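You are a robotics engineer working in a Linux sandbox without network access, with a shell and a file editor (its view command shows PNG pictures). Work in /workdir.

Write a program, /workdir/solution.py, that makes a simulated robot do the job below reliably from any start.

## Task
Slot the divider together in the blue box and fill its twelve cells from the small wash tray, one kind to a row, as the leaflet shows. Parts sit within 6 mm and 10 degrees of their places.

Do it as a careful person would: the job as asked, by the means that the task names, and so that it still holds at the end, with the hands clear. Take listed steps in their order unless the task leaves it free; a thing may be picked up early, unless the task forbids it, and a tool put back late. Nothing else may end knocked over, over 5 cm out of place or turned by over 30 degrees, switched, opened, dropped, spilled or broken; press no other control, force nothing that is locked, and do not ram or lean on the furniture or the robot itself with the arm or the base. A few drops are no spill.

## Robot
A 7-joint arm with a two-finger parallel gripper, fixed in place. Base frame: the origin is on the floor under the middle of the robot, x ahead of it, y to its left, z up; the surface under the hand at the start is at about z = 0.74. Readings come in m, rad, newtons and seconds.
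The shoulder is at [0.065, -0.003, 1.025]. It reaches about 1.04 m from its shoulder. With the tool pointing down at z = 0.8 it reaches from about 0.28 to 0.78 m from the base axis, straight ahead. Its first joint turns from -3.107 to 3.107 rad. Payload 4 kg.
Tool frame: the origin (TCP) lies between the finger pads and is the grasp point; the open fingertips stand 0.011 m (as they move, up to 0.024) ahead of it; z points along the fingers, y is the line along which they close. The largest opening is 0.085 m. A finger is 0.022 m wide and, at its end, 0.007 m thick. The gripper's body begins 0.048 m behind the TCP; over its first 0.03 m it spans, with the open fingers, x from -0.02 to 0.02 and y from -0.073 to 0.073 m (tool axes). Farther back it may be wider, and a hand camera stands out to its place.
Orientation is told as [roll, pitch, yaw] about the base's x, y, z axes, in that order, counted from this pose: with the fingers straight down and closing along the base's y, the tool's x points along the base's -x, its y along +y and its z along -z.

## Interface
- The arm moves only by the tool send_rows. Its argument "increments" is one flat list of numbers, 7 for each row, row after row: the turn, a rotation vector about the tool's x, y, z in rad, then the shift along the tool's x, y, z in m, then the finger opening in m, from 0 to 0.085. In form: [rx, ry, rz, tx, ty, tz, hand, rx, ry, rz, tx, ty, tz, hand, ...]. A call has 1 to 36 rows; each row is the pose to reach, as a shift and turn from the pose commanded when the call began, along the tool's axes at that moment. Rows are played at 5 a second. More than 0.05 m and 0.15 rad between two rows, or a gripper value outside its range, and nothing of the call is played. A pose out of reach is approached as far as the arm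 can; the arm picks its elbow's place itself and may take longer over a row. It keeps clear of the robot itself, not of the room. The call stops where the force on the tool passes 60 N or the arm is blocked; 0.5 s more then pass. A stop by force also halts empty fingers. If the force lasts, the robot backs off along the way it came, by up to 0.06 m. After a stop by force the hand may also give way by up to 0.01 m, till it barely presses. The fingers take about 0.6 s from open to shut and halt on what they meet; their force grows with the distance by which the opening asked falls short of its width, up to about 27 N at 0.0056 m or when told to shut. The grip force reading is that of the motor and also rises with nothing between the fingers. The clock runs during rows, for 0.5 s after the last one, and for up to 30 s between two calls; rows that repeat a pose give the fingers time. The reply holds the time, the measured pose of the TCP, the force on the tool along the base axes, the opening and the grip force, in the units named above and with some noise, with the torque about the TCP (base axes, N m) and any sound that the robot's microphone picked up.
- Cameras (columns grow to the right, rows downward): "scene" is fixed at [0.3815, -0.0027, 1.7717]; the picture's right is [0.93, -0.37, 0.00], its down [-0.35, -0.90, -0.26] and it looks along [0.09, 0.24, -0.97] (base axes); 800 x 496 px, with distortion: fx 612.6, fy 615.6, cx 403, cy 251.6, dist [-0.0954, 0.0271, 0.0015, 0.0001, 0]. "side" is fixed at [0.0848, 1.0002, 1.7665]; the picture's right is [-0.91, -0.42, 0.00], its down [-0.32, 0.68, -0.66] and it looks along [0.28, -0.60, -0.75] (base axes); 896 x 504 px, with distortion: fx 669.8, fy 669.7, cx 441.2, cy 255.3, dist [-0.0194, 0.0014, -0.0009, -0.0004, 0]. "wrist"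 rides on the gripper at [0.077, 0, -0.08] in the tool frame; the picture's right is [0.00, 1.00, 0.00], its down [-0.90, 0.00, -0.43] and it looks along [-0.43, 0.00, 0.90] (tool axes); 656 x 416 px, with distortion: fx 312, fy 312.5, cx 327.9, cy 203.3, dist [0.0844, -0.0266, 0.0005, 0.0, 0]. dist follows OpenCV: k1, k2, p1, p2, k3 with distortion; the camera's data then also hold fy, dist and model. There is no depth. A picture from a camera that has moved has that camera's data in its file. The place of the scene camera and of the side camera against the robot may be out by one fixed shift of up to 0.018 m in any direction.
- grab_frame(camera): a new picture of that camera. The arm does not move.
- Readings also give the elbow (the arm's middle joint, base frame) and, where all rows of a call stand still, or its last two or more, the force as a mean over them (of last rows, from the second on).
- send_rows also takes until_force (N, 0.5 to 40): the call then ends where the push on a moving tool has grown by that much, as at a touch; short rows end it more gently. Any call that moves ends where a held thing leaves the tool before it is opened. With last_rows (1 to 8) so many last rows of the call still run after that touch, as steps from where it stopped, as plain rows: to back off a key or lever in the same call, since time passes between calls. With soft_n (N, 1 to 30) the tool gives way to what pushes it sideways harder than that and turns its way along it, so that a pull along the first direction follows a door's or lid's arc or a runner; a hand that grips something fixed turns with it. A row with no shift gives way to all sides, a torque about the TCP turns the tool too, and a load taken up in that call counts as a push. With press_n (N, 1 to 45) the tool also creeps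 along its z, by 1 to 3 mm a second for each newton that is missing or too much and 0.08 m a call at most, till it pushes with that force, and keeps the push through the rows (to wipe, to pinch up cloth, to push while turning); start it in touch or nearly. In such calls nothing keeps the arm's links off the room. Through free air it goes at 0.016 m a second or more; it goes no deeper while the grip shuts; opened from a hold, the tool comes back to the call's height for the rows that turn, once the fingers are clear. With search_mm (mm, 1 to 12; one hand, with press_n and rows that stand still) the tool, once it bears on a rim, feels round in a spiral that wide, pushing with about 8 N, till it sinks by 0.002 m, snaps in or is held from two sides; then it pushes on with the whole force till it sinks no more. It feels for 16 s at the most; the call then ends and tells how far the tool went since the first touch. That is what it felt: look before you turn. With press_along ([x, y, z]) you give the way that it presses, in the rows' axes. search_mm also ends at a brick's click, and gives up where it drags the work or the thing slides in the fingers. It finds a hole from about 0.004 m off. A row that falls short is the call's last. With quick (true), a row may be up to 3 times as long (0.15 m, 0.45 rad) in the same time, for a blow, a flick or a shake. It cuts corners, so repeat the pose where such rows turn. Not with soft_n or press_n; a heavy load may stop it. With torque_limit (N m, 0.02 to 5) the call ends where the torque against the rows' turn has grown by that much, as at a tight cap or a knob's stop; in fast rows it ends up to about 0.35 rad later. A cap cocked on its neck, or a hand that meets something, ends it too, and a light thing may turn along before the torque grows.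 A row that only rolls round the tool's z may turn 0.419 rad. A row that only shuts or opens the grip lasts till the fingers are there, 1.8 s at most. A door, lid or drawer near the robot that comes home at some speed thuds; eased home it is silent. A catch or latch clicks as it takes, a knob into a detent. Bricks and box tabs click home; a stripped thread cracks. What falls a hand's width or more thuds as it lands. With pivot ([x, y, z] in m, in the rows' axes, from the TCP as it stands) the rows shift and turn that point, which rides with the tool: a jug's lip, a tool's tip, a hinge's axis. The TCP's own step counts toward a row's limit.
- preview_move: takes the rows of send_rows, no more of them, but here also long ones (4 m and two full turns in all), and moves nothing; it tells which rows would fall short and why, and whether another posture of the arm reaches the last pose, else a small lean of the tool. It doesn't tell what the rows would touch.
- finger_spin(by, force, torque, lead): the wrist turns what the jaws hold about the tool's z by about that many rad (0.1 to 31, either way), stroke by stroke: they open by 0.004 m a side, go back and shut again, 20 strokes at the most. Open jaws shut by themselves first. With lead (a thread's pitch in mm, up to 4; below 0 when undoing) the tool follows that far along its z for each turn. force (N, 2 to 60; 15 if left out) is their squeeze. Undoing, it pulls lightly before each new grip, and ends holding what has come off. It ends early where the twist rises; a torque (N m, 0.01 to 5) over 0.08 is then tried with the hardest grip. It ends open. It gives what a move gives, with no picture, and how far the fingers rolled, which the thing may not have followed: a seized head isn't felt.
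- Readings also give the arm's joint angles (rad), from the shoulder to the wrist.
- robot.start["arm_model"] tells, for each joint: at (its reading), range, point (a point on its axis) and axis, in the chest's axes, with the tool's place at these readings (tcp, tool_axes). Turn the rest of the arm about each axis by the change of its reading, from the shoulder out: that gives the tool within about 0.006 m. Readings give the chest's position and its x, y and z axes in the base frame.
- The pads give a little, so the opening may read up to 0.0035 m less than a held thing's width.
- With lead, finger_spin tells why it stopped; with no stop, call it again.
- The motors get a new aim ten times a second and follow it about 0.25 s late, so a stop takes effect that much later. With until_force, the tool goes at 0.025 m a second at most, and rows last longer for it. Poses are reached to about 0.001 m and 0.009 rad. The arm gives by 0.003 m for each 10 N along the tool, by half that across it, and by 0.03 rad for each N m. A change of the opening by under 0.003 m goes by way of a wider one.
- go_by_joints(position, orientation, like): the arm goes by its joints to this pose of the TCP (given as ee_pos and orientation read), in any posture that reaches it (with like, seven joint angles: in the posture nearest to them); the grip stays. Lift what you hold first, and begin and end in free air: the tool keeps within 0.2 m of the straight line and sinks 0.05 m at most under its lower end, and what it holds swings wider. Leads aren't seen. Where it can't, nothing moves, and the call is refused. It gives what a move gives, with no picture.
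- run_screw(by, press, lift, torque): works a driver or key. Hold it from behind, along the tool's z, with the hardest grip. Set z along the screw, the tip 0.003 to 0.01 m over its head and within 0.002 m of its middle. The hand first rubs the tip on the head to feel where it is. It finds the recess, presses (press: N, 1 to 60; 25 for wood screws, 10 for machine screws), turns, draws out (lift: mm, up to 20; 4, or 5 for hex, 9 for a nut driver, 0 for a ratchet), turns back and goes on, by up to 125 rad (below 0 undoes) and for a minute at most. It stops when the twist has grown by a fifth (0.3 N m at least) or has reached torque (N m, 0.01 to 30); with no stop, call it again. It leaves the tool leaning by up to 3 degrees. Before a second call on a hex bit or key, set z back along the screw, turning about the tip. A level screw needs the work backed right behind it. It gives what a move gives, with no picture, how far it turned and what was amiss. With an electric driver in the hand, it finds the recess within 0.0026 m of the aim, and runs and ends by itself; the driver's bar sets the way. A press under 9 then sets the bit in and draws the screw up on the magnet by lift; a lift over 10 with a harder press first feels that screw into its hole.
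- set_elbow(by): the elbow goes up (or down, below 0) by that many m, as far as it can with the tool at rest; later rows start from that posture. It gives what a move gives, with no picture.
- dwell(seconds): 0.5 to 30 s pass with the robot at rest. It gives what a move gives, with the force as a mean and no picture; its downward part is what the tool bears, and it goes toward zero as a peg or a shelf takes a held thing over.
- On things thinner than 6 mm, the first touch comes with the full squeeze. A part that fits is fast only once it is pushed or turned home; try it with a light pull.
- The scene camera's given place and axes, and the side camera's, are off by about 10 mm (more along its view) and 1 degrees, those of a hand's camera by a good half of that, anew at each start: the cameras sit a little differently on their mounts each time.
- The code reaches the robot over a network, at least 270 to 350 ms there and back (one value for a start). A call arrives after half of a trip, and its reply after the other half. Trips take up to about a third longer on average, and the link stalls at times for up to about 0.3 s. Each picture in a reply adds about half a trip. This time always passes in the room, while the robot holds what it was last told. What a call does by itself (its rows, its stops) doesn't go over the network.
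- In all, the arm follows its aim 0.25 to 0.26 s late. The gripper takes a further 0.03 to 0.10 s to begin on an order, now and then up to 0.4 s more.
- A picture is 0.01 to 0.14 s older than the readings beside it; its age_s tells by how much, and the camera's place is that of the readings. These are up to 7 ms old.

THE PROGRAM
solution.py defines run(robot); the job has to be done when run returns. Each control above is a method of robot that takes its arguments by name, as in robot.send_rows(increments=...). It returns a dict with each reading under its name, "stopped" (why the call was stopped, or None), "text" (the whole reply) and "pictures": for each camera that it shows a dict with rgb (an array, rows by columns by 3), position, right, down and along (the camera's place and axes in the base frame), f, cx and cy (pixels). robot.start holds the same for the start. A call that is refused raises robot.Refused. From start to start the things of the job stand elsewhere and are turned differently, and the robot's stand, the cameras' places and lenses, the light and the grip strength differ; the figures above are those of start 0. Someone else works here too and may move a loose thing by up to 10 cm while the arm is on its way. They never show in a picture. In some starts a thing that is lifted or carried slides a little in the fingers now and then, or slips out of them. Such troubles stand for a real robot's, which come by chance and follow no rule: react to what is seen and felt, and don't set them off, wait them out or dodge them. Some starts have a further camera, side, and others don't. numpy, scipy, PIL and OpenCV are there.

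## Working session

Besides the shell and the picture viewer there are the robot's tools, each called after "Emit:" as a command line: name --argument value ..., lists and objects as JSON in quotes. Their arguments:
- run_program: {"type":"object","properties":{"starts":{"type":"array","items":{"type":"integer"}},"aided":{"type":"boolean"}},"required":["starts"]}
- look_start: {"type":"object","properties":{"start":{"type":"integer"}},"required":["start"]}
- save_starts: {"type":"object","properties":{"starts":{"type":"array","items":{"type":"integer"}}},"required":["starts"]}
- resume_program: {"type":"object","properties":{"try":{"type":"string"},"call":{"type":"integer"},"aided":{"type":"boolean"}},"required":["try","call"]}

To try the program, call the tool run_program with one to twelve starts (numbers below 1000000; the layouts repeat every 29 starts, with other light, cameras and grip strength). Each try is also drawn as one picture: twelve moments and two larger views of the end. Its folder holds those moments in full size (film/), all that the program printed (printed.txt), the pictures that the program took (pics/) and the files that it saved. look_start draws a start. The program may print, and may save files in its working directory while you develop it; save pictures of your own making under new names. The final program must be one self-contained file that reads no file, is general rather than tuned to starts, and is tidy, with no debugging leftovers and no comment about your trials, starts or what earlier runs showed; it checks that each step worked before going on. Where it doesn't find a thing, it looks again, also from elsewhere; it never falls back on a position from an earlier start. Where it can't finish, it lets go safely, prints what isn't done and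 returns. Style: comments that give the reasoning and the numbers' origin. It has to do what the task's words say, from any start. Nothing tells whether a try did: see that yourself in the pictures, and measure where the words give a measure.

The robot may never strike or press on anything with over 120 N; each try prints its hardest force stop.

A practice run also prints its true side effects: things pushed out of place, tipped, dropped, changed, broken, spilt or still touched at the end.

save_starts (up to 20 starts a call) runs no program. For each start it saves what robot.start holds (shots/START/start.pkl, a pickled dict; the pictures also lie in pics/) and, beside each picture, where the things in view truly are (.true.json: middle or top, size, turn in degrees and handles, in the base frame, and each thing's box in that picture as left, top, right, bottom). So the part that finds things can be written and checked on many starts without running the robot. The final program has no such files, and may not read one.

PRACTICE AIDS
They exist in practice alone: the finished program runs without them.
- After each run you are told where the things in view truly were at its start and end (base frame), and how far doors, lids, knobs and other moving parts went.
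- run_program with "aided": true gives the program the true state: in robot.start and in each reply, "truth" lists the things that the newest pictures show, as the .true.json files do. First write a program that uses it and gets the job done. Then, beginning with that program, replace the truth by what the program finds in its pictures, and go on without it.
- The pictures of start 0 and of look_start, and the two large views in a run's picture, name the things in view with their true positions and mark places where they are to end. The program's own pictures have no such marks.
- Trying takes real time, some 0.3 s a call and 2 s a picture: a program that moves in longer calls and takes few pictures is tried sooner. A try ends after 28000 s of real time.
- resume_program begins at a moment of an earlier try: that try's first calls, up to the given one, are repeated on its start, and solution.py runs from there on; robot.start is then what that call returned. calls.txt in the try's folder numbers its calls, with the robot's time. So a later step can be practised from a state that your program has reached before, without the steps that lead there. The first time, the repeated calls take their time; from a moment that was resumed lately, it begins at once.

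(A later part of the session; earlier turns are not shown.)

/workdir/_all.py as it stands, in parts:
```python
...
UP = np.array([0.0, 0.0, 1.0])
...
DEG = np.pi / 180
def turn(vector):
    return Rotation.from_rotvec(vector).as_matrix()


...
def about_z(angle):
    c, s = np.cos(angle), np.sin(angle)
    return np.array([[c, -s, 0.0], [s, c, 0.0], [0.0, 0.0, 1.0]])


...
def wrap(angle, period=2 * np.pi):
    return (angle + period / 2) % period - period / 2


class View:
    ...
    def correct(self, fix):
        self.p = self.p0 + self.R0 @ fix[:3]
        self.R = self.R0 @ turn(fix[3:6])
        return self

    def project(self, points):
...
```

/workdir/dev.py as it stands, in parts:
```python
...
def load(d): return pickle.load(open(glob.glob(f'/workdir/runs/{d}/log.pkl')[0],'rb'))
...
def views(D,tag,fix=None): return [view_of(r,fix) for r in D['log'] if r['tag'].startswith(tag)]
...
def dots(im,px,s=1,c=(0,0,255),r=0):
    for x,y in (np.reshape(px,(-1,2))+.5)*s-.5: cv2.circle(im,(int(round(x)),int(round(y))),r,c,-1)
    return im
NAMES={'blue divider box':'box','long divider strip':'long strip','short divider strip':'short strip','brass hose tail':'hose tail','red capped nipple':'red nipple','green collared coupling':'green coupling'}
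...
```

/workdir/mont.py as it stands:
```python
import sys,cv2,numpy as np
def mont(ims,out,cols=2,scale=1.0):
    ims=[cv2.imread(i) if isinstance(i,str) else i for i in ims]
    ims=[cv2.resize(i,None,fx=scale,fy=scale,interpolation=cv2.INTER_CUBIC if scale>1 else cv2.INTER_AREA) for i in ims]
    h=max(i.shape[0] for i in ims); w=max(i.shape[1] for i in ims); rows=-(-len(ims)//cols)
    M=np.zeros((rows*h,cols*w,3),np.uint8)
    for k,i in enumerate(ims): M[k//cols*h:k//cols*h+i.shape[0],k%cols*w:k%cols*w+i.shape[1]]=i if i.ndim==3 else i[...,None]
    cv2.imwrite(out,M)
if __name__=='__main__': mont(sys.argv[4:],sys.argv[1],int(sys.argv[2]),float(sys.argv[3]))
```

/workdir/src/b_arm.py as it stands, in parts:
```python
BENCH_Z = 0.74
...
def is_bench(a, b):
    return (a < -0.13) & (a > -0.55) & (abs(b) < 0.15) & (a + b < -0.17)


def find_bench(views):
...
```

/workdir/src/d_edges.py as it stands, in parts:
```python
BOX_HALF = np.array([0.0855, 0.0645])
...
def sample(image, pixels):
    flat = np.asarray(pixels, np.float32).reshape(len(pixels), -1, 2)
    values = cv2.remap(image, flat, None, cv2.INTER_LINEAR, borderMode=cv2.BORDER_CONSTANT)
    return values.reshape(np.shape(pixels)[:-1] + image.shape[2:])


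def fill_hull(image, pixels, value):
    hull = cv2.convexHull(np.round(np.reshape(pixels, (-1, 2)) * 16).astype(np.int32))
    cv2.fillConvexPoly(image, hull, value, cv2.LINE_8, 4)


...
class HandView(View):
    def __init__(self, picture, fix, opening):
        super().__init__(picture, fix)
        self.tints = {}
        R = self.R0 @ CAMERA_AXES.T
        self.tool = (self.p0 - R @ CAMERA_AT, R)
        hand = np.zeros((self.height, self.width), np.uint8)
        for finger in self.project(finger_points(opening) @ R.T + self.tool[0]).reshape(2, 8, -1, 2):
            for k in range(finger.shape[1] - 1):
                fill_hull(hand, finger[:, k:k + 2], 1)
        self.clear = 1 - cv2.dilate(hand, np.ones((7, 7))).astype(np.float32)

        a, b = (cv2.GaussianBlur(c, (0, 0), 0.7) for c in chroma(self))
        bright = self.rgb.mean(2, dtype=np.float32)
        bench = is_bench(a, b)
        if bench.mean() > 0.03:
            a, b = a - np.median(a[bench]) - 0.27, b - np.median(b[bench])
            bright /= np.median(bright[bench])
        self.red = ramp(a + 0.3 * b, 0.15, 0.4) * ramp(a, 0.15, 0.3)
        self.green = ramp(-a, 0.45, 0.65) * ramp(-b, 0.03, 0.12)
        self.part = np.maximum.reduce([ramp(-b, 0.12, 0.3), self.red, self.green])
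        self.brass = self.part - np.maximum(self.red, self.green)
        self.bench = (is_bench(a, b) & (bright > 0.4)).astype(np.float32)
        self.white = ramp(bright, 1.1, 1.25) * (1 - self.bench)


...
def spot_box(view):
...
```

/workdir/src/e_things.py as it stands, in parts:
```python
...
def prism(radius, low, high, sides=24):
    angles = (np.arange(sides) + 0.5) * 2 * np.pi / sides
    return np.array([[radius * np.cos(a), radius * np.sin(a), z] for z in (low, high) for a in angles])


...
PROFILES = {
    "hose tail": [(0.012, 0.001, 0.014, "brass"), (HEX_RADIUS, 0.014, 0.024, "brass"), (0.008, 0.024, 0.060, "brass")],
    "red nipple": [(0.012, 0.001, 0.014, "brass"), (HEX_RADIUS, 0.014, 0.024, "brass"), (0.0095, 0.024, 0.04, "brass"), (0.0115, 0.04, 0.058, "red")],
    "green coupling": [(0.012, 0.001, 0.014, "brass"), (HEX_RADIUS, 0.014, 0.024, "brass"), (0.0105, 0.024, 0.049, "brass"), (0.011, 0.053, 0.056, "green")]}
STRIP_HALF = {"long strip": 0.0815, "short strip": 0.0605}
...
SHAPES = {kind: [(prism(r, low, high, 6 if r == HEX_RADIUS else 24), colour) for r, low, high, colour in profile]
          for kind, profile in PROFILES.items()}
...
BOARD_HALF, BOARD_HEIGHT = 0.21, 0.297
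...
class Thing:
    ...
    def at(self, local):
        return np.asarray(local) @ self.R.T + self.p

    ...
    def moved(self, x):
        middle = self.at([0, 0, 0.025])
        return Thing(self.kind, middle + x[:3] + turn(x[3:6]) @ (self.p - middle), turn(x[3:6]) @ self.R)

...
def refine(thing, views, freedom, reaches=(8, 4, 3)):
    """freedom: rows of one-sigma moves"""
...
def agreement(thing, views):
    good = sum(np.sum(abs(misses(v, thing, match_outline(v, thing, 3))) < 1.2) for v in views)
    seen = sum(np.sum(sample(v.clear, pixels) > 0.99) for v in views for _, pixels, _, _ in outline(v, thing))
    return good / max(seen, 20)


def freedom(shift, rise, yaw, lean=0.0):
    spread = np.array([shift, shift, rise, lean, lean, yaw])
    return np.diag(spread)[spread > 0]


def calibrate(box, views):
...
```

```bash
cd /workdir; grep -h -B1 -E "^elbow t|refused" runs/008_start{11,32,9}/out.txt | cut -c1-170 | head -24
cat > src/f_find.py <<'EOF'


CELL = 0.002


def plan_grid(bench, height=0.0, step=CELL):
    x, y = np.meshgrid(np.arange(-1.3, 0, step), np.arange(0, 0.55, step))
    return bench.at(np.dstack([x, y, np.full(x.shape, height)]))


def sightings(views, points, mask, boards=()):
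    values = []
    for view in views:
        pixels = view.project(points)
        seen = sample(view.clear, pixels) > 0.99
        for board in boards:
            eye, local = board.local(view.p), board.local(points)
            behind = local[..., 1] * eye[1] < 0
            through = eye + (local - eye) * (eye[1] / np.where(behind, eye[1] - local[..., 1], 1))[..., None]
            seen &= ~(behind & (abs(through[..., 0]) < BOARD_HALF + 0.005) & (through[..., 2] < BOARD_HEIGHT))
        values.append(np.ma.array(sample(getattr(view, mask), pixels), mask=~seen))
    return np.ma.stack(values)


def find_boards(bench, views):
    grid = plan_grid(bench, step=0.005)
    white, bare = (sightings(views, grid, mask).mean(0).filled(0) for mask in ("white", "bench"))
    plan = np.pad(white - bare, 60).astype(np.float32)
    pattern = np.zeros((121, 121), np.float32)
    pattern[54:66, 12:109] = -1
    pattern[60:66, 18:103] = 1
    angles = np.arange(-30, 31, 3)
    scores = np.array([cv2.matchTemplate(plan, ndimage.rotate(pattern, -angle, reshape=False, order=1), cv2.TM_CCORR)
                       for angle in angles]) / abs(pattern).sum()
    scores -= 2 * np.maximum(0, -ndimage.uniform_filter(white - bare, (7, 60), mode="constant") - 0.3)
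    boards = []
    while scores.max() > 0.4:
        k, row, col = np.unravel_index(scores.argmax(), scores.shape)
        board = Thing("board", grid[row, col], about_z(bench.yaw + angles[k] * DEG) @ turn([-22 * DEG, 0, 0]))
        free = np.vstack([freedom(0.01, 0, 0.05), np.r_[0, 0, 0, 0.1 * board.R[:, 0]]])
        boards.append(refine(board, views, free, (16, 8, 4)))
        boards[-1].score = scores.max()
        scores[:, :, max(col - 80, 0):col + 80] = 0
    return boards
EOF
cat > t10.py <<'EOF'
from dev import *
ims=[]; store={}
for d in sorted(glob.glob('runs/008_*')):
    D=load(d[5:]); V=views(D,'survey'); VB=views(D,'box'); t0=time.time()
    corner,yaw,depth=find_bench([View(D['start']['pictures']['scene'])])
    s=[x for x in map(spot_box,VB) if x is not None][-1]
    box,fix=calibrate(Thing('box',[*s[:2],BENCH_Z],about_z(s[2])),VB)
    T=D['log'][-1]['reading']['truth']
    box2,fix2=calibrate(box,VB+[v for v in V if spot_box(v) is not None])
    for v in V: v.correct(fix2)
    b0=Thing('bench',corner,about_z(yaw)); bench=refine(b0,V,freedom(.02,0,.03),(30,12,4))
    boards=find_boards(bench,V)
    print(d,'fix',fix2*1e3,'d',(fix-fix2)*1e3,'box',(box2.p-T[0]['centre'])[:2]*1e3,'bench',b0.local(bench.p)*1e3,round(bench.yaw/DEG,1),round(depth,3),round(agreement(bench,V),2),round(time.time()-t0,1))
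    for b in boards: print('    ',bench.local(b.p),round((b.yaw-bench.yaw)/DEG,1),round(b.lean/DEG,1),round(b.score,2),round(agreement(b,V),2))
    store[d[5:]]=dict(fix=fix2,box=(box2.p,box2.R),bench=(bench.p,bench.R),boards=[(b.p,b.R) for b in boards])
    g=plan_grid(bench); im=np.dstack([sightings(V,g,m).mean(0).filled(0) for m in ('white','bench','part')])
    im=(im*255).astype(np.uint8)
    for b in boards: dots(im,(bench.local(b.at(np.linspace([-.21,0,0],[.21,0,0],40)))[:,:2]+[1.3,0])/CELL,1,(255,255,255),1)
    ims.append(im[::-1])
pickle.dump(store,open('store.pkl','wb'))
mont(ims,'v/a.png',2)
EOF
python t10.py
```

```text
survey t 26.6 err [-0.11 -0.68  0.33] [-3.17  2.22  0.58] q [-0.21  0.32 -1.08  1.73  0.03  0.9   0.63] None
elbow t 28.7 err [-0.21 -0.28  0.13] [-3.39  0.43 -0.28] q [-0.11  0.27 -0.92  1.73 -0.08  0.9   0.73] None
--
survey t 31.6 err [ 0.03 -0.36  0.13] [ 0.4  -0.43  3.85] q [-0.33 -0.13 -0.72  2.02 -0.32  0.82  0.52] None
elbow t 33.2 err [ 0.03 -0.26  0.13] [ 0.4  -0.43  3.85] q [-0.33 -0.13 -0.72  2.02 -0.32  0.83  0.52] None
--
survey t 35.3 err [ 0.54 -0.68 -0.07] [ 0.39 -0.43 -2.15] q [-0.45  0.08 -0.51  1.86 -0.31  0.88  0.84] None
elbow t 37.0 err [ 0.54 -0.68 -0.07] [-0.93 -1.65 -3.01] q [-0.44  0.08 -0.51  1.86 -0.31  0.88  0.84] None
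--
survey t 39.3 err [-0.25 -0.24 -1.42] [ 3.63  2.74 -1.78] q [-0.04  0.38 -0.47  1.63 -0.03  0.58  0.44] None
elbow t 41.8 err [-0.55 -0.24 -1.22] [ 3.63  2.74 -1.78] q [ 0.22  0.34 -0.1   1.64 -0.32  0.61  0.68] None
--
box t 48.8 err [ 0.22 -0.02 -0.92] [-0.48 -0.92 -3.6 ] q [ 1.25  0.71  0.39  1.43 -0.12  1.02 -1.36] None
elbow t 51.0 err [ 0.62 -0.32 -0.62] [ 1.28 -1.83 -3.3 ] q [ 1.12  0.69  0.17  1.42  0.05  1.02 -1.5 ] None
--
box t 58.9 err [ 0.11  0.03 -0.39] [ 1.15  2.65 -0.75] q [ 0.65  0.74 -0.64  1.21  0.38  1.28  0.72] None
elbow t 61.4 err [ 0.01  0.03 -0.09] [ 1.15  2.65 -0.75] q [ 0.77  0.68 -0.37  1.22  0.18  1.24  0.85] None
--
survey t 18.0 err [ 1.15  0.02 -1.97] [-0.6  -2.7  -5.41] q [ 1.3   0.72 -0.33  0.92  0.41  1.13 -0.46] None
elbow t 20.2 err [ 1.25 -0.28 -1.87] [-0.6  -2.7  -5.41] q [ 1.42  0.69 -0.04  0.93  0.18  1.1  -0.35] None
--
survey t 25.9 err [ 0.74 -0.43  0.63] [ 2.79  2.49 -2.89] q [ 0.23  0.59 -0.33  1.15 -0.21  1.19  1.06] None
elbow t 27.5 err [ 0.54 -0.23  0.63] [ 2.72  1.59 -3.32] q [ 0.23  0.59 -0.33  1.15 -0.21  1.19  1.06] None
--
runs/008_start11 fix [-2.22  3.43 -5.86 -0.01 -8.09  0.13] d [-0.31 -0.09 -0.03 -0.14  1.27  1.14] box [-0.02 -0.01] bench [-23.02  25.56   0.  ] -45.0 0.57 0.93 0.4
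     [-0.47  0.34  0.  ] -2.5 28.6 0.72 0.96
     [-1.18  0.35  0.  ] -0.0 28.0 0.68 0.98
runs/008_start13 fix [-3.14 -0.27  0.96 -1.27 -2.74  3.31] d [-0.22 -0.03 -0.09 -0.05  0.83 -3.64] box [ 0.06 -0.01] bench [-21.02   4.98   0.  ] -45.0 0.553 0.92 0.4
     [-0.45  0.34  0.  ] -0.9 28.3 0.74 0.92
     [-1.16  0.34  0.02] -1.4 87.5 0.56 0.68
runs/008_start20 fix [ 0.57 -1.94 -8.01 -0.72 -3.08 -4.62] d [ 0.13 -0.1  -0.03 -0.36 -0.4   8.85] box [-0.15  0.2 ] bench [-31.11  -6.16   0.  ] -45.0 0.556 0.95 0.4
     [-0.44  0.35  0.  ] -0.0 28.4 0.76 0.93
     [-1.18  0.34  0.03] 0.1 105.5 0.61 0.68
runs/008_start23 fix [ 0.18 -2.37  0.86  1.2  10.89  5.99] d [ 0.49 -0.07 -0.01 -0.37 -1.9   6.44] box [-1.   -0.04] bench [-33.16 -23.21   0.  ] -45.0 0.564 0.91 0.4
     [-0.45  0.36  0.  ] -0.6 28.6 0.76 0.92
     [-1.16  0.34  0.02] -1.1 88.2 0.58 0.68
runs/008_start32 fix [ 5.84 -6.64  2.27 -3.21  7.26  4.75] d [-0.51  0.56 -0.27  2.8   2.16  2.8 ] box [ 0.03 -0.64] bench [-14.49 -25.26   0.  ] -45.0 0.563 0.83 0.4
     [-0.43  0.34  0.  ] 2.5 28.4 0.74 0.91
     [-1.18  0.35  0.  ] -0.0 28.5 0.66 0.99
runs/008_start37 fix [-3.54  2.51  5.16  7.45  6.08 -1.8 ] d [ 0.35  0.12  0.02  1.01 -1.45 10.36] box [-0.25 -0.03] bench [-18.07  -2.01   0.  ] -45.0 0.565 0.87 0.4
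     [-0.44  0.35  0.  ] -0.1 27.9 0.67 0.85
     [-1.18  0.35  0.  ] -0.1 25.0 0.46 0.94
runs/008_start5 fix [-3.62  1.57 -0.39 12.35  0.65 -2.62] d [ -0.72   0.35  -0.23   1.94   3.11 -14.64] box [-0.51 -0.29] bench [-7.05  5.44  0.  ] -90.0 0.565 0.71 0.4
     [-0.39  0.35  0.  ] 1.8 27.9 0.88 0.91
     [-1.18  0.34  0.03] 0.1 103.7 0.67 0.73
runs/008_start9 fix [-4.31 -7.88 -1.3  12.63  7.59 -0.56] d [ 1.2  -0.41 -0.05 -1.41 -3.92 24.24] box [0.06 0.74] bench [-3.41 -6.04  0.  ] -90.0 0.55 0.78 0.4
     [-0.44  0.35  0.  ] -0.0 28.1 0.87 0.86
     [-1.11  0.35  0.  ] 0.0 23.5 0.67 0.39
```

View /workdir/v/a.png

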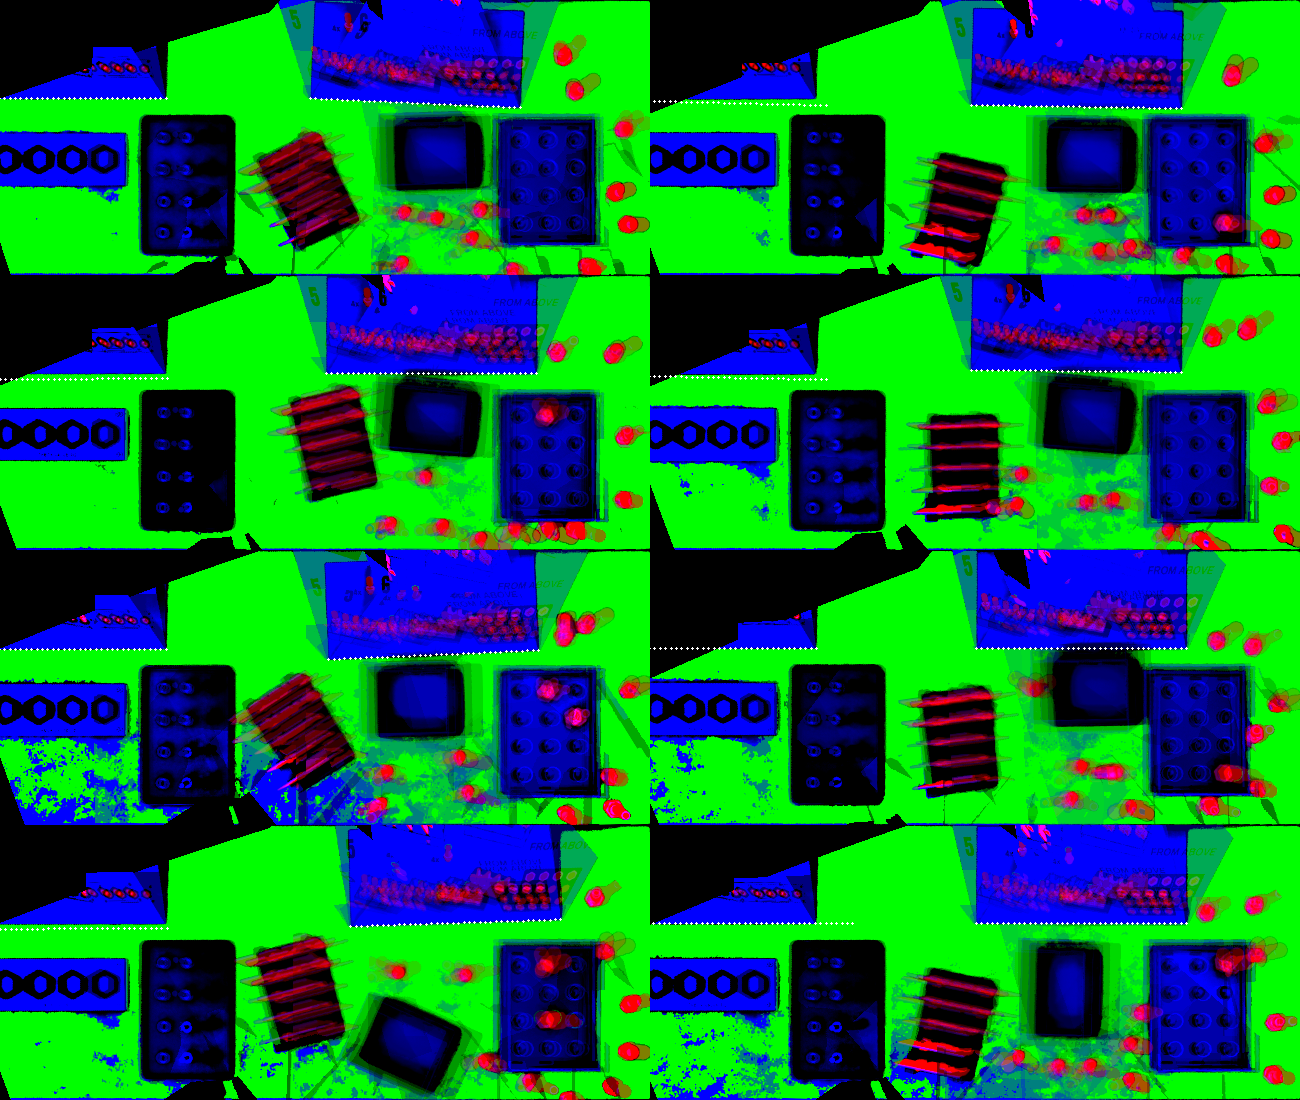

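```bash
cd /workdir; python - <<'EOF'
s=open('src/d_edges.py').read()
s=s.replace("self.bench = (is_bench(a, b) & (bright > 0.4)).astype(np.float32)","self.bench = (is_bench(a - 0.06, b) & (bright > 0.35)).astype(np.float32)")
open('src/d_edges.py','w').write(s)
s=open('src/f_find.py').read()
s=s.replace('''turn([-22 * DEG, 0, 0]))
        free = np.vstack([freedom(0.01, 0, 0.05), np.r_[0, 0, 0, 0.1 * board.R[:, 0]]])
        boards.append(refine(board, views, free, (16, 8, 4)))
        boards[-1].score = scores.max()
''','''turn([-BOARD_LEAN, 0, 0]))
        boards.append(refine(board, views, freedom(0.01, 0, 0.05), (16, 8, 4)))
''').replace('''    scores -= 2 * np.maximum(0, -ndimage.uniform_filter(white - bare, (7, 60), mode="constant") - 0.3)
''','').replace("CELL = 0.002\n","CELL = 0.002\nBOARD_LEAN = 28 * DEG\n").replace('''    boards = []
''','''    scores[:, :55] = 0
    boards = []
''')
s+='''

def silhouette(view, things, margin=0):
    mask = np.zeros((view.height, view.width), np.uint8)
    for thing in things:
        for corners, _ in SHAPES[thing.kind]:
            fill_hull(mask, view.project(thing.at(corners)), 1)
    return cv2.dilate(mask, np.ones((2 * margin + 1,) * 2)).astype(np.float32)


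def explain(views, things):
    for view in views:
        view.open = view.clear * (1 - silhouette(view, things, 1) * view.part)
        view.news = view.open * view.part


def overlap(thing, views):
    total = area = 0.0
    for view in views:
        pieces = sorted(SHAPES[thing.kind], key=lambda s: -np.linalg.norm(thing.at(s[0].mean(0)) - view.p))
        hulls = [view.project(thing.at(corners)) for corners, _ in pieces]
        low, high = (np.clip(f(np.vstack(hulls), 0) + k, 0, [view.width, view.height]).astype(int)
                     for f, k in ((np.min, -1), (np.max, 2)))
        if (high - low).min() < 2:
            continue
        window = np.s_[low[1]:high[1], low[0]:high[0]]
        label = np.zeros((high - low)[::-1], np.uint8)
        for k, hull in enumerate(hulls):
            fill_hull(label, hull - low, k + 1)
        weight = view.open[window] * (1000 * np.linalg.norm(thing.p - view.p) / view.focal[0]) ** 2
        for k, (_, colour) in enumerate(pieces):
            vote = view.part[window] + getattr(view, colour)[window] - 1.1
            total += np.sum((weight * vote)[label == k + 1])
        area += np.sum(weight[label > 0])
    return total, total / max(area, 500)


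def climb(thing, views, steps):
    best = overlap(thing, views)[0]
    for scale in (1, 1, 0.5, 0.25):
        for step in np.vstack([steps, -steps]) * scale:
            for _ in range(8):
                trial = thing.moved(np.r_[thing.R @ step[:3], thing.R @ step[3:]])
                score = overlap(trial, views)[0]
                if score <= best:
                    break
                thing, best = trial, score
    return thing


def sharpen(thing, views, free, reaches=(6, 3)):
    turns = [0] if thing.kind in STRIP_HALF else [0, 20 * DEG, -20 * DEG]
    fits = [refine(Thing(thing.kind, thing.p, thing.R @ about_z(t)), views, free, reaches) for t in turns]
    return max(fits, key=lambda fit: agreement(fit, views))


def facing(views, point):
    return [v for v in views if sample(v.clear, v.project(point)[None])[0] > 0.99]


def patches(mask, grid):
    labels, count = ndimage.label(mask, np.ones((3, 3)))
    for k in range(1, count + 1):
        points = grid[labels == k]
        centre, size, angle = cv2.minAreaRect(points[:, :2].astype(np.float32))
        yield np.array([*centre, points[:, 2].mean()]), max(size), min(size), (angle + 90 * (size[0] < size[1])) * DEG


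def fitting_kind(foot, views):
    tops = foot + prism(0.008, 0.053, 0.056, 12)
    red, green = (sightings(views, tops, mask).filled(0).mean() for mask in ("red", "green"))
    return "hose tail" if max(red, green) < 0.2 else "red nipple" if red > green else "green coupling"


def standing_parts(bench, views, boards, box):
    seen = np.ma.concatenate([sightings(views, plan_grid(bench, z), "part", boards) for z in (0.038, 0.046)])
    grid = plan_grid(bench)
    mask = (seen.mean(0).filled(0) > 0.7) & (seen.count(0) >= 4)
    mask &= (abs(box.local(grid)[..., :2]) > BOX_HALF).any(2)
    parts = []
    for foot, length, width, yaw in patches(ndimage.binary_closing(mask, np.ones((5, 5))), grid):
        near = facing(views, foot + 0.04 * UP)
        if length > 0.1 and width < 0.02:
            guess = Thing("long strip" if length > 0.14 else "short strip", foot + 0.012 * UP, about_z(yaw))
        elif 0.008 < width and length < 0.04 and near:
            guess = Thing(fitting_kind(foot, near), foot, np.eye(3))
        else:
            continue
        part = sharpen(guess, near, freedom(0.003, 0.003, 0.2), (4, 3))
        part.dbg = (length, width, agreement(part, near), overlap(part, near)[1])
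        parts.append(part)
    return parts
'''
open('src/f_find.py','w').write(s)
EOF
cat >> dev.py <<'EOF'
def scene(d):
    S=pickle.load(open('/workdir/store.pkl','rb'))[d]; D=load(d)
    return D,views(D,'survey',S['fix']),Thing('bench',*S['bench']),[Thing('board',*b) for b in S['boards']],Thing('box',*S['box'])
def versus(p,T):
    c=p.at([0,0,.019 if 'strip' in p.kind else PROFILES[p.kind][-1][2]/2]); t=min(T,key=lambda t:np.linalg.norm(t['centre']-c))
    if np.linalg.norm(t['centre']-c)>.025: return None,f'{p.kind:15s} unlisted at {c.round(3)} lean {p.lean/DEG:.0f}'
    e=(c-t['centre'])*1e3; dy=wrap(p.yaw-t['yaw']*DEG,np.pi if 'strip' in p.kind else np.pi/3)/DEG
    return np.r_[e,dy,NAMES[t['name']]!=p.kind],f"{p.kind:15s} {'' if NAMES[t['name']]==p.kind else 'WRONG'} {e} yaw {dy:.1f} lean {p.lean/DEG:.0f}/{t['tilt']}"
EOF
cat > t11.py <<'EOF'
from dev import *
for d in sorted(glob.glob('runs/008_*')):
    D,V,bench,boards,box=scene(d[5:]); t0=time.time(); T=D['log'][-1]['reading']['truth']
    explain(V,[]); P=standing_parts(bench,V,boards,box)
    print(d,[sum(p.kind==k for p in P) for k in list(STRIP_HALF)+list(PROFILES)],round(time.time()-t0,1))
    E=[]
    for p in P:
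        e,txt=versus(p,T)
        if (e is None and (p.kind!='green coupling' or p.dbg[2]<.7)) or e is not None and (abs(e[:3]).max()>3.5 or e[4]) or p.dbg[2]<.65: print('   ',txt,np.array(p.dbg))
        elif e is not None: E.append([*e[:4],*p.dbg[2:]])
    print('    rms',np.sqrt((np.array(E)**2).mean(0)),'min',np.min(E,0)[4:])
EOF
python t11.py
```

```text
runs/008_start11 [2, 1, 5, 4, 2] 1.2
    hose tail        [-0.03 -2.72 -3.53] yaw 5.6 lean 0/0 [0.03 0.02 0.7  0.64]
    hose tail        [-0.38  0.03  0.46] yaw 0.5 lean 0/0 [0.03 0.02 0.64 0.3 ]
    hose tail       WRONG [-0.63 -0.38 -3.56] yaw 28.9 lean 0/0 [ 0.03  0.01  0.14 -0.25]
    rms [0.57 0.16 1.24 2.29 0.89 0.63] min [0.72 0.43]
runs/008_start13 [1, 2, 9, 3, 2] 1.2
    hose tail       WRONG [-3.63  6.58  4.96] yaw -0.9 lean 0/0 [0.03 0.02 0.3  0.51]
    hose tail       unlisted at [0.31 0.46 0.77] lean 0 [ 0.03  0.01  0.16 -0.56]
    hose tail       WRONG [ 8.77  0.79 -3.38] yaw 4.2 lean 0/0 [ 0.01  0.01  0.28 -0.18]
    hose tail       unlisted at [0.34 0.49 0.77] lean 0 [ 0.02  0.01  0.23 -0.41]
    hose tail       WRONG [-2.24  4.7  -2.06] yaw 26.6 lean 0/0 [ 0.02  0.01  0.21 -0.17]
    hose tail        [-0.14  0.63  1.12] yaw -2.8 lean 0/0 [0.04 0.02 0.63 0.44]
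    short strip     WRONG [ 11.3  -17.04   5.4 ] yaw -0.8 lean 0/0 [0.13 0.01 0.85 0.42]
    long strip       [-0.74  0.52  6.55] yaw -0.3 lean 0/0 [0.16 0.01 0.91 0.41]
    rms [0.45 0.46 0.76 2.69 0.87 0.64] min [0.69 0.31]
runs/008_start20 [2, 3, 4, 4, 4] 1.2
    rms [0.38 0.55 1.41 2.28 0.92 0.67] min [0.83 0.37]
runs/008_start23 [1, 3, 5, 3, 4] 1.2
    hose tail       WRONG [-11.98  16.02  -1.35] yaw -28.1 lean 0/0 [ 0.02  0.01  0.23 -0.22]
    short strip     WRONG [ 14.8  -16.1    8.54] yaw 0.6 lean 0/0 [0.13 0.   0.75 0.26]
    rms [0.63 0.41 0.88 3.59 0.91 0.64] min [0.7  0.23]
runs/008_start32 [2, 2, 5, 3, 4] 1.2
    green coupling  unlisted at [0.59 0.08 0.77] lean 0 [0.04 0.02 0.35 0.5 ]
    hose tail       unlisted at [0.78 0.37 0.77] lean 0 [ 0.01  0.01  0.1  -0.83]
    rms [0.59 0.46 1.72 3.29 0.91 0.65] min [0.81 0.42]
runs/008_start37 [2, 2, 5, 3, 3] 1.2
    hose tail       WRONG [-2.3   7.5  14.29] yaw -14.3 lean 0/98 [0.03 0.02 0.28 0.15]
    short strip      [-0.14  0.13  5.56] yaw -0.2 lean 0/0 [0.1  0.01 0.93 0.31]
    short strip      [ 2.79 -2.13  7.71] yaw -0.1 lean 0/0 [0.1  0.01 0.96 0.3 ]
    rms [0.68 0.52 1.03 5.67 0.93 0.71] min [0.7  0.48]
runs/008_start5 [2, 2, 4, 3, 2] 1.0
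    hose tail        [12.93 17.2   1.81] yaw -19.1 lean 0/0 [0.03 0.02 0.17 0.11]
    short strip      [ 0.34 -0.25  4.08] yaw -0.0 lean 0/0 [0.12 0.01 0.94 0.36]
    short strip      [ 0.06 -0.61  4.22] yaw -0.0 lean 0/0 [0.12 0.01 0.89 0.44]
    rms [0.4  0.34 0.83 1.52 0.93 0.71] min [0.84 0.51]
runs/008_start9 [1, 3, 7, 3, 4] 1.4
    hose tail       unlisted at [0.36 0.32 0.77] lean 0 [ 0.02  0.01  0.15 -0.57]
    hose tail       WRONG [ 0.46 -2.95 -0.1 ] yaw 22.5 lean 0/0 [ 0.01  0.01  0.16 -0.16]
    short strip     WRONG [-0.96 -5.97  4.75] yaw -0.1 lean 0/0 [0.13 0.01 0.79 0.4 ]
    long strip       [0.14 0.14 5.23] yaw 0.1 lean 0/0 [0.16 0.01 0.98 0.42]
    hose tail       unlisted at [ 0.66 -0.06  0.78] lean 0 [ 0.01  0.01  0.15 -0.81]
    rms [0.56 0.5  0.52 3.35 0.92 0.64] min [0.66 0.3 ]
```

```bash
cd /workdir; cat > t12.py <<'EOF'
from dev import *
ims=[]
for d in sorted(glob.glob('runs/008_*')):
    D,views_,bench,boards,box=scene(d[5:])
    seen = np.ma.concatenate([sightings(views_, plan_grid(bench, z), "part", boards) for z in (0.038, 0.046)])
    m=seen.mean(0).filled(0); im=np.dstack([(seen.count(0)<4)*.6,m>.7,m])
    ims.append((im[::-1,200:]*255).astype(np.uint8)[40:])
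mont(ims,'v/a.png',2,1.4)
EOF
python t12.py
```

```text
(no output)
```

View /workdir/v/a.png

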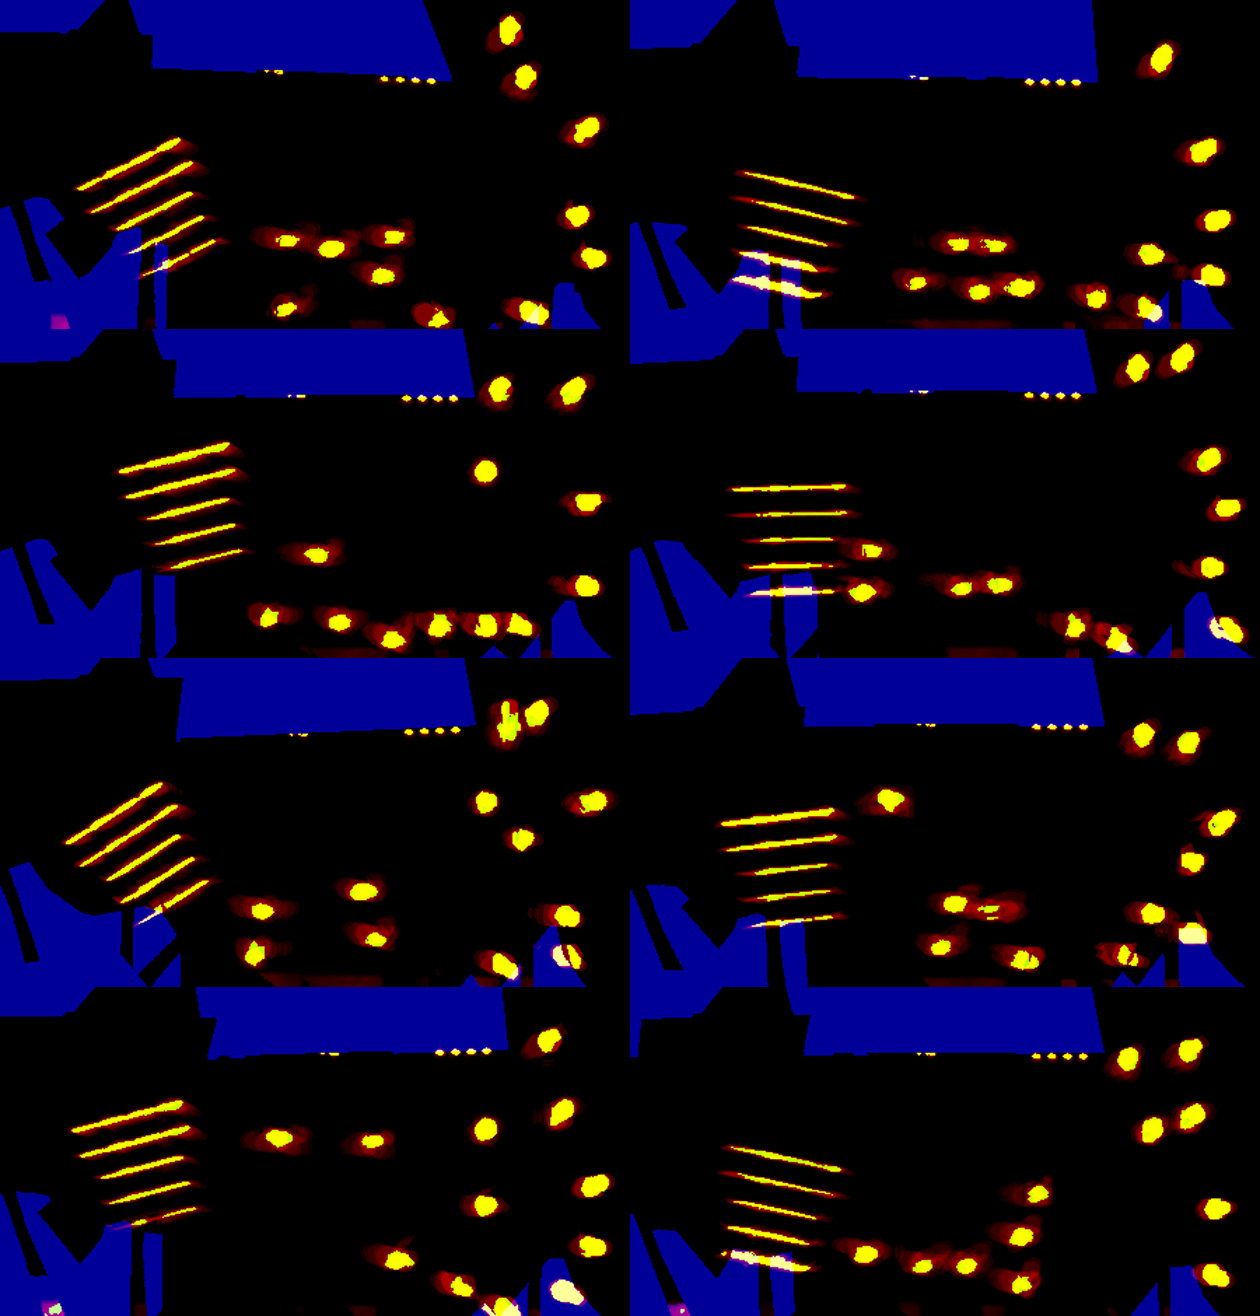

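```bash
cd /workdir; python - <<'EOF'
s=open('src/f_find.py').read()
s=s[:s.index('def patches(')]
s=s.replace('''def find_boards(bench, views):
    grid = plan_grid(bench, step=0.005)
    white, bare = (sightings(views, grid, mask).mean(0).filled(0) for mask in ("white", "bench"))
    plan = np.pad(white - bare, 60).astype(np.float32)
''','''def respond(plan, pattern, angles):
    turned = (ndimage.rotate(pattern, -angle / DEG, reshape=False, order=1) for angle in angles)
    return np.array([cv2.filter2D(plan.astype(np.float32), -1, t, borderType=cv2.BORDER_CONSTANT) for t in turned])


def find_boards(bench, views):
    grid = plan_grid(bench, step=0.005)
    white, bare = (sightings(views, grid, mask).mean(0).filled(0) for mask in ("white", "bench"))
''').replace('''    angles = np.arange(-30, 31, 3)
    scores = np.array([cv2.matchTemplate(plan, ndimage.rotate(pattern, -angle, reshape=False, order=1), cv2.TM_CCORR)
                       for angle in angles]) / abs(pattern).sum()
''','''    angles = np.arange(-30, 31, 3) * DEG
    scores = respond(white - bare, pattern / abs(pattern).sum(), angles)
''').replace("angles[k] * DEG","angles[k]")
s+='''def standing_guesses(bench, views, boards, box):
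    grid = plan_grid(bench)
    seen = np.ma.concatenate([sightings(views, grid + z * UP, "part", boards) for z in (0.038, 0.046)])
    plan = seen.mean(0).filled(0) * (abs(box.local(grid)[..., :2]) > BOX_HALF).any(2)
    for board in boards:
        local = board.local(grid + 0.042 * UP)
        plan[(abs(local[..., 0]) < BOARD_HALF) & (local[..., 1] > -0.01)] = 0

    line = np.zeros((61, 61))
    line[[26, 30, 34], 2:-2] = np.c_[[-0.5, 1, -0.5]] / 57
    angles = np.arange(0, 180, 1.5) * DEG
    scores = respond(plan, line, angles)
    best, which = scores.max(0), scores.argmax(0)
    while best.max() > 0.45:
        peak = np.unravel_index(best.argmax(), best.shape)
        foot, R = grid[peak] + 0.012 * UP, about_z(bench.yaw + angles[which[peak]])
        yield [Thing(kind, foot, R) for kind in STRIP_HALF]
        best[(abs((grid - foot) @ R) < [0.11, 0.02, 1]).all(2)] = 0

    best = ndimage.gaussian_filter(plan, 4) - 0.5 * ndimage.gaussian_filter(plan, 8)
    while best.max() > 0.3:
        foot = grid[np.unravel_index(best.argmax(), best.shape)]
        yield [Thing(kind, foot, np.eye(3)) for kind in PROFILES]
        best[np.linalg.norm(grid - foot, axis=2) < 0.026] = 0


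def fit_standing(guesses, views):
    strip = guesses[0].kind in STRIP_HALF
    steps = np.diag([0.008, 0.002 if strip else 0.008, 0, 0, 0, 0])[:2]
    part = max((climb(guess, views, steps) for guess in guesses), key=lambda fit: overlap(fit, views)[0])
    return sharpen(part, views, freedom(0.003, 0 if strip else 0.002, 0.2), (4, 3))


def fallen_guesses(bench, views, boards, kinds):
    grid = np.concatenate([plan_grid(bench, z, 0.005)[:, :, None] for z in np.arange(0.003, 0.08, 0.011)], 2)
    part, news = (sightings(views, grid, mask, boards) for mask in ("part", "news"))
    evidence = (part.mean(0).filled(0) ** 4) * news.mean(0).filled(0) * (part.count(0) >= 2)
    for board in boards:
        local = board.local(grid)
        evidence[(abs(local[..., 0]) < BOARD_HALF) & (local[..., 1] > -0.012)] = 0
    best = ndimage.gaussian_filter(evidence, (2, 2, 0.5), mode="nearest")
    for _ in range(6):
        if best.max() < 0.2:
            return
        middle = grid[np.unravel_index(best.argmax(), best.shape)]
        guesses = []
        for kind in kinds:
            leans = (0, 45, 90) if kind in STRIP_HALF else (15, 55, 97, 135, 170)
            for lean, yaw in itertools.product(leans, range(0, 360, 20)):
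                R = about_z(yaw * DEG) @ turn([lean * DEG, 0, 0])
                guesses.append(Thing(kind, middle - 0.022 * R[:, 2], R))
        yield guesses
        best[np.linalg.norm((grid - middle)[..., :2], axis=3) < 0.035] = 0


def fit_fallen(guesses, views):
    fits = []
    for kind in {guess.kind for guess in guesses}:
        steps = np.diag([0.016, 0.006, 0.006, 0.3, 0.12, 0.12] if kind in STRIP_HALF else [0.006] * 3 + [0.25, 0.25, 0])
        ranked = sorted((g for g in guesses if g.kind == kind), key=lambda g: -overlap(g, views)[0])
        fits += [climb(guess, views, steps[steps.any(1)]) for guess in ranked[:4]]
    part = max(fits, key=lambda fit: overlap(fit, views)[0])
    return sharpen(part, views, freedom(0.003, 0.003, 0.1, 0.1), (4, 3))


def find_parts(bench, views, boards, box, known, wanted):
    explain(views, known)
    parts = []

    def take(guesses, fit):
        near = facing(views, guesses[0].at([0, 0, 0.025]))
        if near:
            part = fit(guesses, near)
            part.dbg = (agreement(part, near), overlap(part, near)[1])
            print('      try', fit.__name__, part.kind, part.p, np.array(part.dbg)) if part.dbg[0] < .6 or part.dbg[1] < .2 or fit is fit_fallen else 0
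            if agreement(part, near) > 0.45 and overlap(part, near)[1] > 0.1:
                parts.append(part)

    for guesses in standing_guesses(bench, views, boards, box):
        take(guesses, fit_standing)
    missing = [kind for kind in wanted if sum(part.kind == kind for part in parts) < wanted[kind]]
    if missing:
        explain(views, known + parts)
        for guesses in fallen_guesses(bench, views, boards, missing):
            take(guesses, fit_fallen)
            explain(views, known + parts)
    return parts
'''
open('src/f_find.py','w').write(s)
EOF
cat > t11.py <<'EOF'
from dev import *
W={'long strip':2,'short strip':3,'hose tail':4,'red nipple':4,'green coupling':4}
for d in sorted(glob.glob('runs/008_*')):
    D,V,bench,boards,box=scene(d[5:]); t0=time.time(); T=D['log'][-1]['reading']['truth']
    boards=find_boards(bench,V)
    P=find_parts(bench,V,boards,box,[],W)
    print(d,len(boards),[sum(p.kind==k for p in P) for k in W],round(time.time()-t0,1))
    E=[]
    for p in P:
        e,txt=versus(p,T)
        if (e is None and (p.kind!='green coupling')) or e is not None and (abs(e[:3]).max()>3.5 or e[4]) or p.lean>.1: print('   ',txt,np.array(p.dbg))
        elif e is not None: E.append([*e[:4],*p.dbg])
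    print('    rms',np.sqrt((np.array(E)**2).mean(0)),'min',np.min(E,0)[4:])
EOF
python t11.py
```

```text
      try fit_standing hose tail [0.23 0.63 0.74] [ 0.19 -0.07]
      try fit_standing hose tail [0.18 0.65 0.74] [ 0.14 -0.15]
      try fit_standing hose tail [0.22 0.59 0.74] [ 0.16 -0.15]
      try fit_standing hose tail [-0.02  0.55  0.74] [0. 0.]
      try fit_standing hose tail [0.12 0.5  0.74] [ 0.13 -0.24]
      try fit_standing hose tail [0.18 0.65 0.74] [ 0.13 -0.14]
      try fit_standing hose tail [0.15 0.61 0.74] [ 0.11 -0.24]
      try fit_standing hose tail [0.12 0.58 0.74] [ 0.18 -0.27]
      try fit_standing hose tail [0.17 0.57 0.74] [ 0.09 -0.25]
      try fit_standing hose tail [0.15 0.53 0.74] [ 0.13 -0.25]
      try fit_standing hose tail [0.17 0.6  0.74] [ 0.12 -0.26]
      try fit_standing hose tail [0.11 0.66 0.74] [ 0.18 -0.44]
      try fit_standing hose tail [0.15 0.57 0.74] [ 0.18 -0.3 ]
      try fit_standing hose tail [0.14 0.54 0.74] [ 0.12 -0.29]
runs/008_start11 2 [2, 3, 4, 4, 6] 5.4
    rms [0.62 0.72 0.96 1.62 0.89 0.61] min [0.65 0.31]
      try fit_standing hose tail [0.27 0.5  0.74] [ 0.16 -0.13]
      try fit_standing hose tail [0.28 0.52 0.74] [ 0.27 -0.09]
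      try fit_standing hose tail [0.29 0.5  0.74] [ 0.33 -0.11]
      try fit_standing hose tail [0.3  0.53 0.74] [ 0.07 -0.14]
      try fit_standing hose tail [0.27 0.52 0.74] [ 0.12 -0.11]
      try fit_standing hose tail [0.27 0.5  0.74] [ 0.16 -0.13]
      try fit_standing hose tail [0.53 0.33 0.74] [0.2  0.17]
      try fit_standing hose tail [0.4  0.59 0.74] [ 0.14 -0.42]
runs/008_start13 2 [1, 4, 4, 5, 4] 4.0
    short strip     WRONG [ 10.67 -17.2    0.  ] yaw -0.4 lean 0/0 [0.69 0.39]
    rms [0.68 0.44 0.58 3.55 0.85 0.61] min [0.63 0.3 ]
      try fit_standing hose tail [0.4  0.57 0.74] [ 0.1  -0.07]
      try fit_standing hose tail [0.45 0.53 0.74] [ 0.17 -0.28]
      try fit_standing hose tail [0.38 0.59 0.74] [ 0.2 -0.1]
      try fit_standing hose tail [0.37 0.54 0.74] [ 0.08 -0.14]
      try fit_standing hose tail [0.43 0.5  0.74] [ 0.13 -0.29]
      try fit_standing hose tail [0.38 0.52 0.74] [ 0.14 -0.21]
      try fit_standing hose tail [0.35 0.5  0.74] [ 0.11 -0.19]
      try fit_standing hose tail [0.35 0.59 0.74] [ 0.12 -0.43]
      try fit_standing hose tail [0.32 0.47 0.74] [ 0.12 -0.27]
      try fit_standing hose tail [0.36 0.49 0.74] [ 0.11 -0.22]
      try fit_standing hose tail [0.38 0.57 0.74] [ 0.16 -0.2 ]
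      try fit_standing hose tail [0.3  0.44 0.74] [ 0.14 -0.42]
runs/008_start20 2 [2, 3, 4, 4, 4] 5.3
    rms [0.36 0.57 0.58 2.18 0.91 0.66] min [0.82 0.39]
      try fit_standing hose tail [0.25 0.44 0.74] [ 0.3  -0.15]
      try fit_standing hose tail [0.24 0.45 0.74] [ 0.27 -0.21]
      try fit_standing hose tail [0.27 0.47 0.74] [ 0.1  -0.34]
      try fit_standing hose tail [0.23 0.46 0.74] [ 0.3  -0.22]
runs/008_start23 2 [1, 4, 4, 5, 5] 3.6
    short strip     WRONG [ 15.37 -15.08   0.  ] yaw 0.3 lean 0/0 [0.78 0.33]
    rms [0.82 0.3  0.41 3.98 0.91 0.65] min [0.7  0.26]
      try fit_standing hose tail [0.83 0.32 0.74] [0.51 0.7 ]
      try fit_standing hose tail [0.83 0.32 0.74] [0.5 0.7]
      try fit_standing hose tail [0.41 0.62 0.74] [ 0.16 -0.25]
      try fit_standing hose tail [0.33 0.64 0.74] [ 0.17 -0.06]
      try fit_standing hose tail [0.33 0.64 0.74] [ 0.15 -0.07]
      try fit_standing hose tail [0.3  0.52 0.74] [ 0.25 -0.24]
      try fit_standing hose tail [0.31 0.49 0.74] [ 0.15 -0.19]
      try fit_standing hose tail [0.4  0.58 0.73] [ 0.16 -0.24]
      try fit_standing hose tail [0.3  0.49 0.74] [ 0.11 -0.33]
      try fit_standing hose tail [0.32 0.59 0.74] [ 0.12 -0.2 ]
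      try fit_standing hose tail [0.32 0.64 0.74] [ 0.17 -0.07]
      try fit_standing hose tail [0.32 0.49 0.74] [ 0.16 -0.21]
      try fit_standing hose tail [0.31 0.56 0.73] [ 0.21 -0.26]
      try fit_standing hose tail [0.33 0.59 0.74] [ 0.12 -0.25]
      try fit_standing hose tail [0.34 0.53 0.74] [ 0.12 -0.33]
      try fit_standing hose tail [0.33 0.55 0.74] [ 0.16 -0.27]
      try fit_standing hose tail [0.32 0.59 0.74] [ 0.14 -0.2 ]
      try fit_standing hose tail [0.3  0.52 0.74] [ 0.25 -0.25]
      try fit_standing hose tail [0.33 0.55 0.74] [ 0.14 -0.25]
runs/008_start32 2 [2, 3, 7, 4, 4] 5.9
    hose tail       WRONG [-9.9  -8.44 14.14] yaw 25.4 lean 0/96 [0.51 0.7 ]
    hose tail       WRONG [-10.37  -9.24  14.45] yaw -25.4 lean 0/96 [0.5 0.7]
    rms [0.42 0.59 0.61 3.16 0.87 0.65] min [0.64 0.39]
      try fit_standing hose tail [0.47 0.24 0.74] [0.48 0.36]
      try fit_standing hose tail [0.33 0.57 0.74] [ 0.08 -0.22]
      try fit_standing hose tail [0.39 0.51 0.74] [ 0.24 -0.3 ]
      try fit_standing hose tail [0.33 0.57 0.74] [ 0.09 -0.25]
      try fit_standing hose tail [0.47 0.24 0.74] [0.47 0.36]
      try fit_standing hose tail [0.3  0.54 0.74] [ 0.2  -0.39]
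      try fit_standing hose tail [0.29 0.59 0.74] [ 0.24 -0.43]
      try fit_standing hose tail [0.36 0.49 0.74] [ 0.18 -0.43]
      try fit_standing hose tail [0.24 0.45 0.74] [ 0.09 -0.46]
runs/008_start37 2 [2, 3, 6, 5, 4] 4.6
    hose tail       WRONG [ 7.9  -6.33 14.74] yaw 23.0 lean 0/98 [0.48 0.36]
    hose tail       WRONG [ 7.82 -6.26 14.84] yaw 23.8 lean 0/98 [0.47 0.36]
    rms [0.38 0.39 0.42 2.28 0.94 0.62] min [0.81 0.28]
      try fit_standing hose tail [0.38 0.48 0.74] [0.15 0.18]
      try fit_standing hose tail [0.7  0.33 0.74] [ 0.17 -0.1 ]
      try fit_standing hose tail [0.66 0.32 0.74] [ 0.14 -0.21]
      try fit_standing hose tail [0.67 0.41 0.74] [ 0.19 -0.26]
      try fit_standing hose tail [0.69 0.37 0.74] [ 0.12 -0.3 ]
      try fit_standing hose tail [0.64 0.4  0.73] [ 0.15 -0.2 ]
      try fit_standing hose tail [0.66 0.45 0.74] [ 0.17 -0.4 ]
      try fit_standing hose tail [0.64 0.4  0.74] [ 0.09 -0.19]
      try fit_standing hose tail [0.6  0.38 0.74] [ 0.17 -0.41]
      try fit_standing hose tail [0.62 0.34 0.74] [ 0.14 -0.33]
runs/008_start5 2 [2, 3, 6, 5, 5] 4.6
    rms [0.38 0.37 0.6  2.33 0.92 0.69] min [0.78 0.23]
      try fit_standing hose tail [0.37 0.39 0.74] [ 0.12 -0.08]
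      try fit_standing hose tail [0.36 0.39 0.74] [ 0.11 -0.27]
      try fit_standing hose tail [0.3  0.52 0.74] [0. 0.]
      try fit_standing hose tail [0.37 0.39 0.74] [ 0.12 -0.08]
      try fit_standing hose tail [0.42 0.38 0.74] [ 0.2  -0.33]
      try fit_standing hose tail [0.41 0.37 0.74] [ 0.1 -0.3]
      try fit_standing hose tail [0.37 0.38 0.74] [ 0.15 -0.07]
      try fit_standing hose tail [0.52 0.36 0.74] [ 0.07 -0.41]
runs/008_start9 2 [1, 4, 4, 4, 4] 4.1
    short strip     WRONG [ -3.88 -19.99   0.  ] yaw -0.2 lean 0/0 [0.84 0.42]
    rms [0.51 0.53 0.45 3.65 0.9  0.63] min [0.64 0.31]
```

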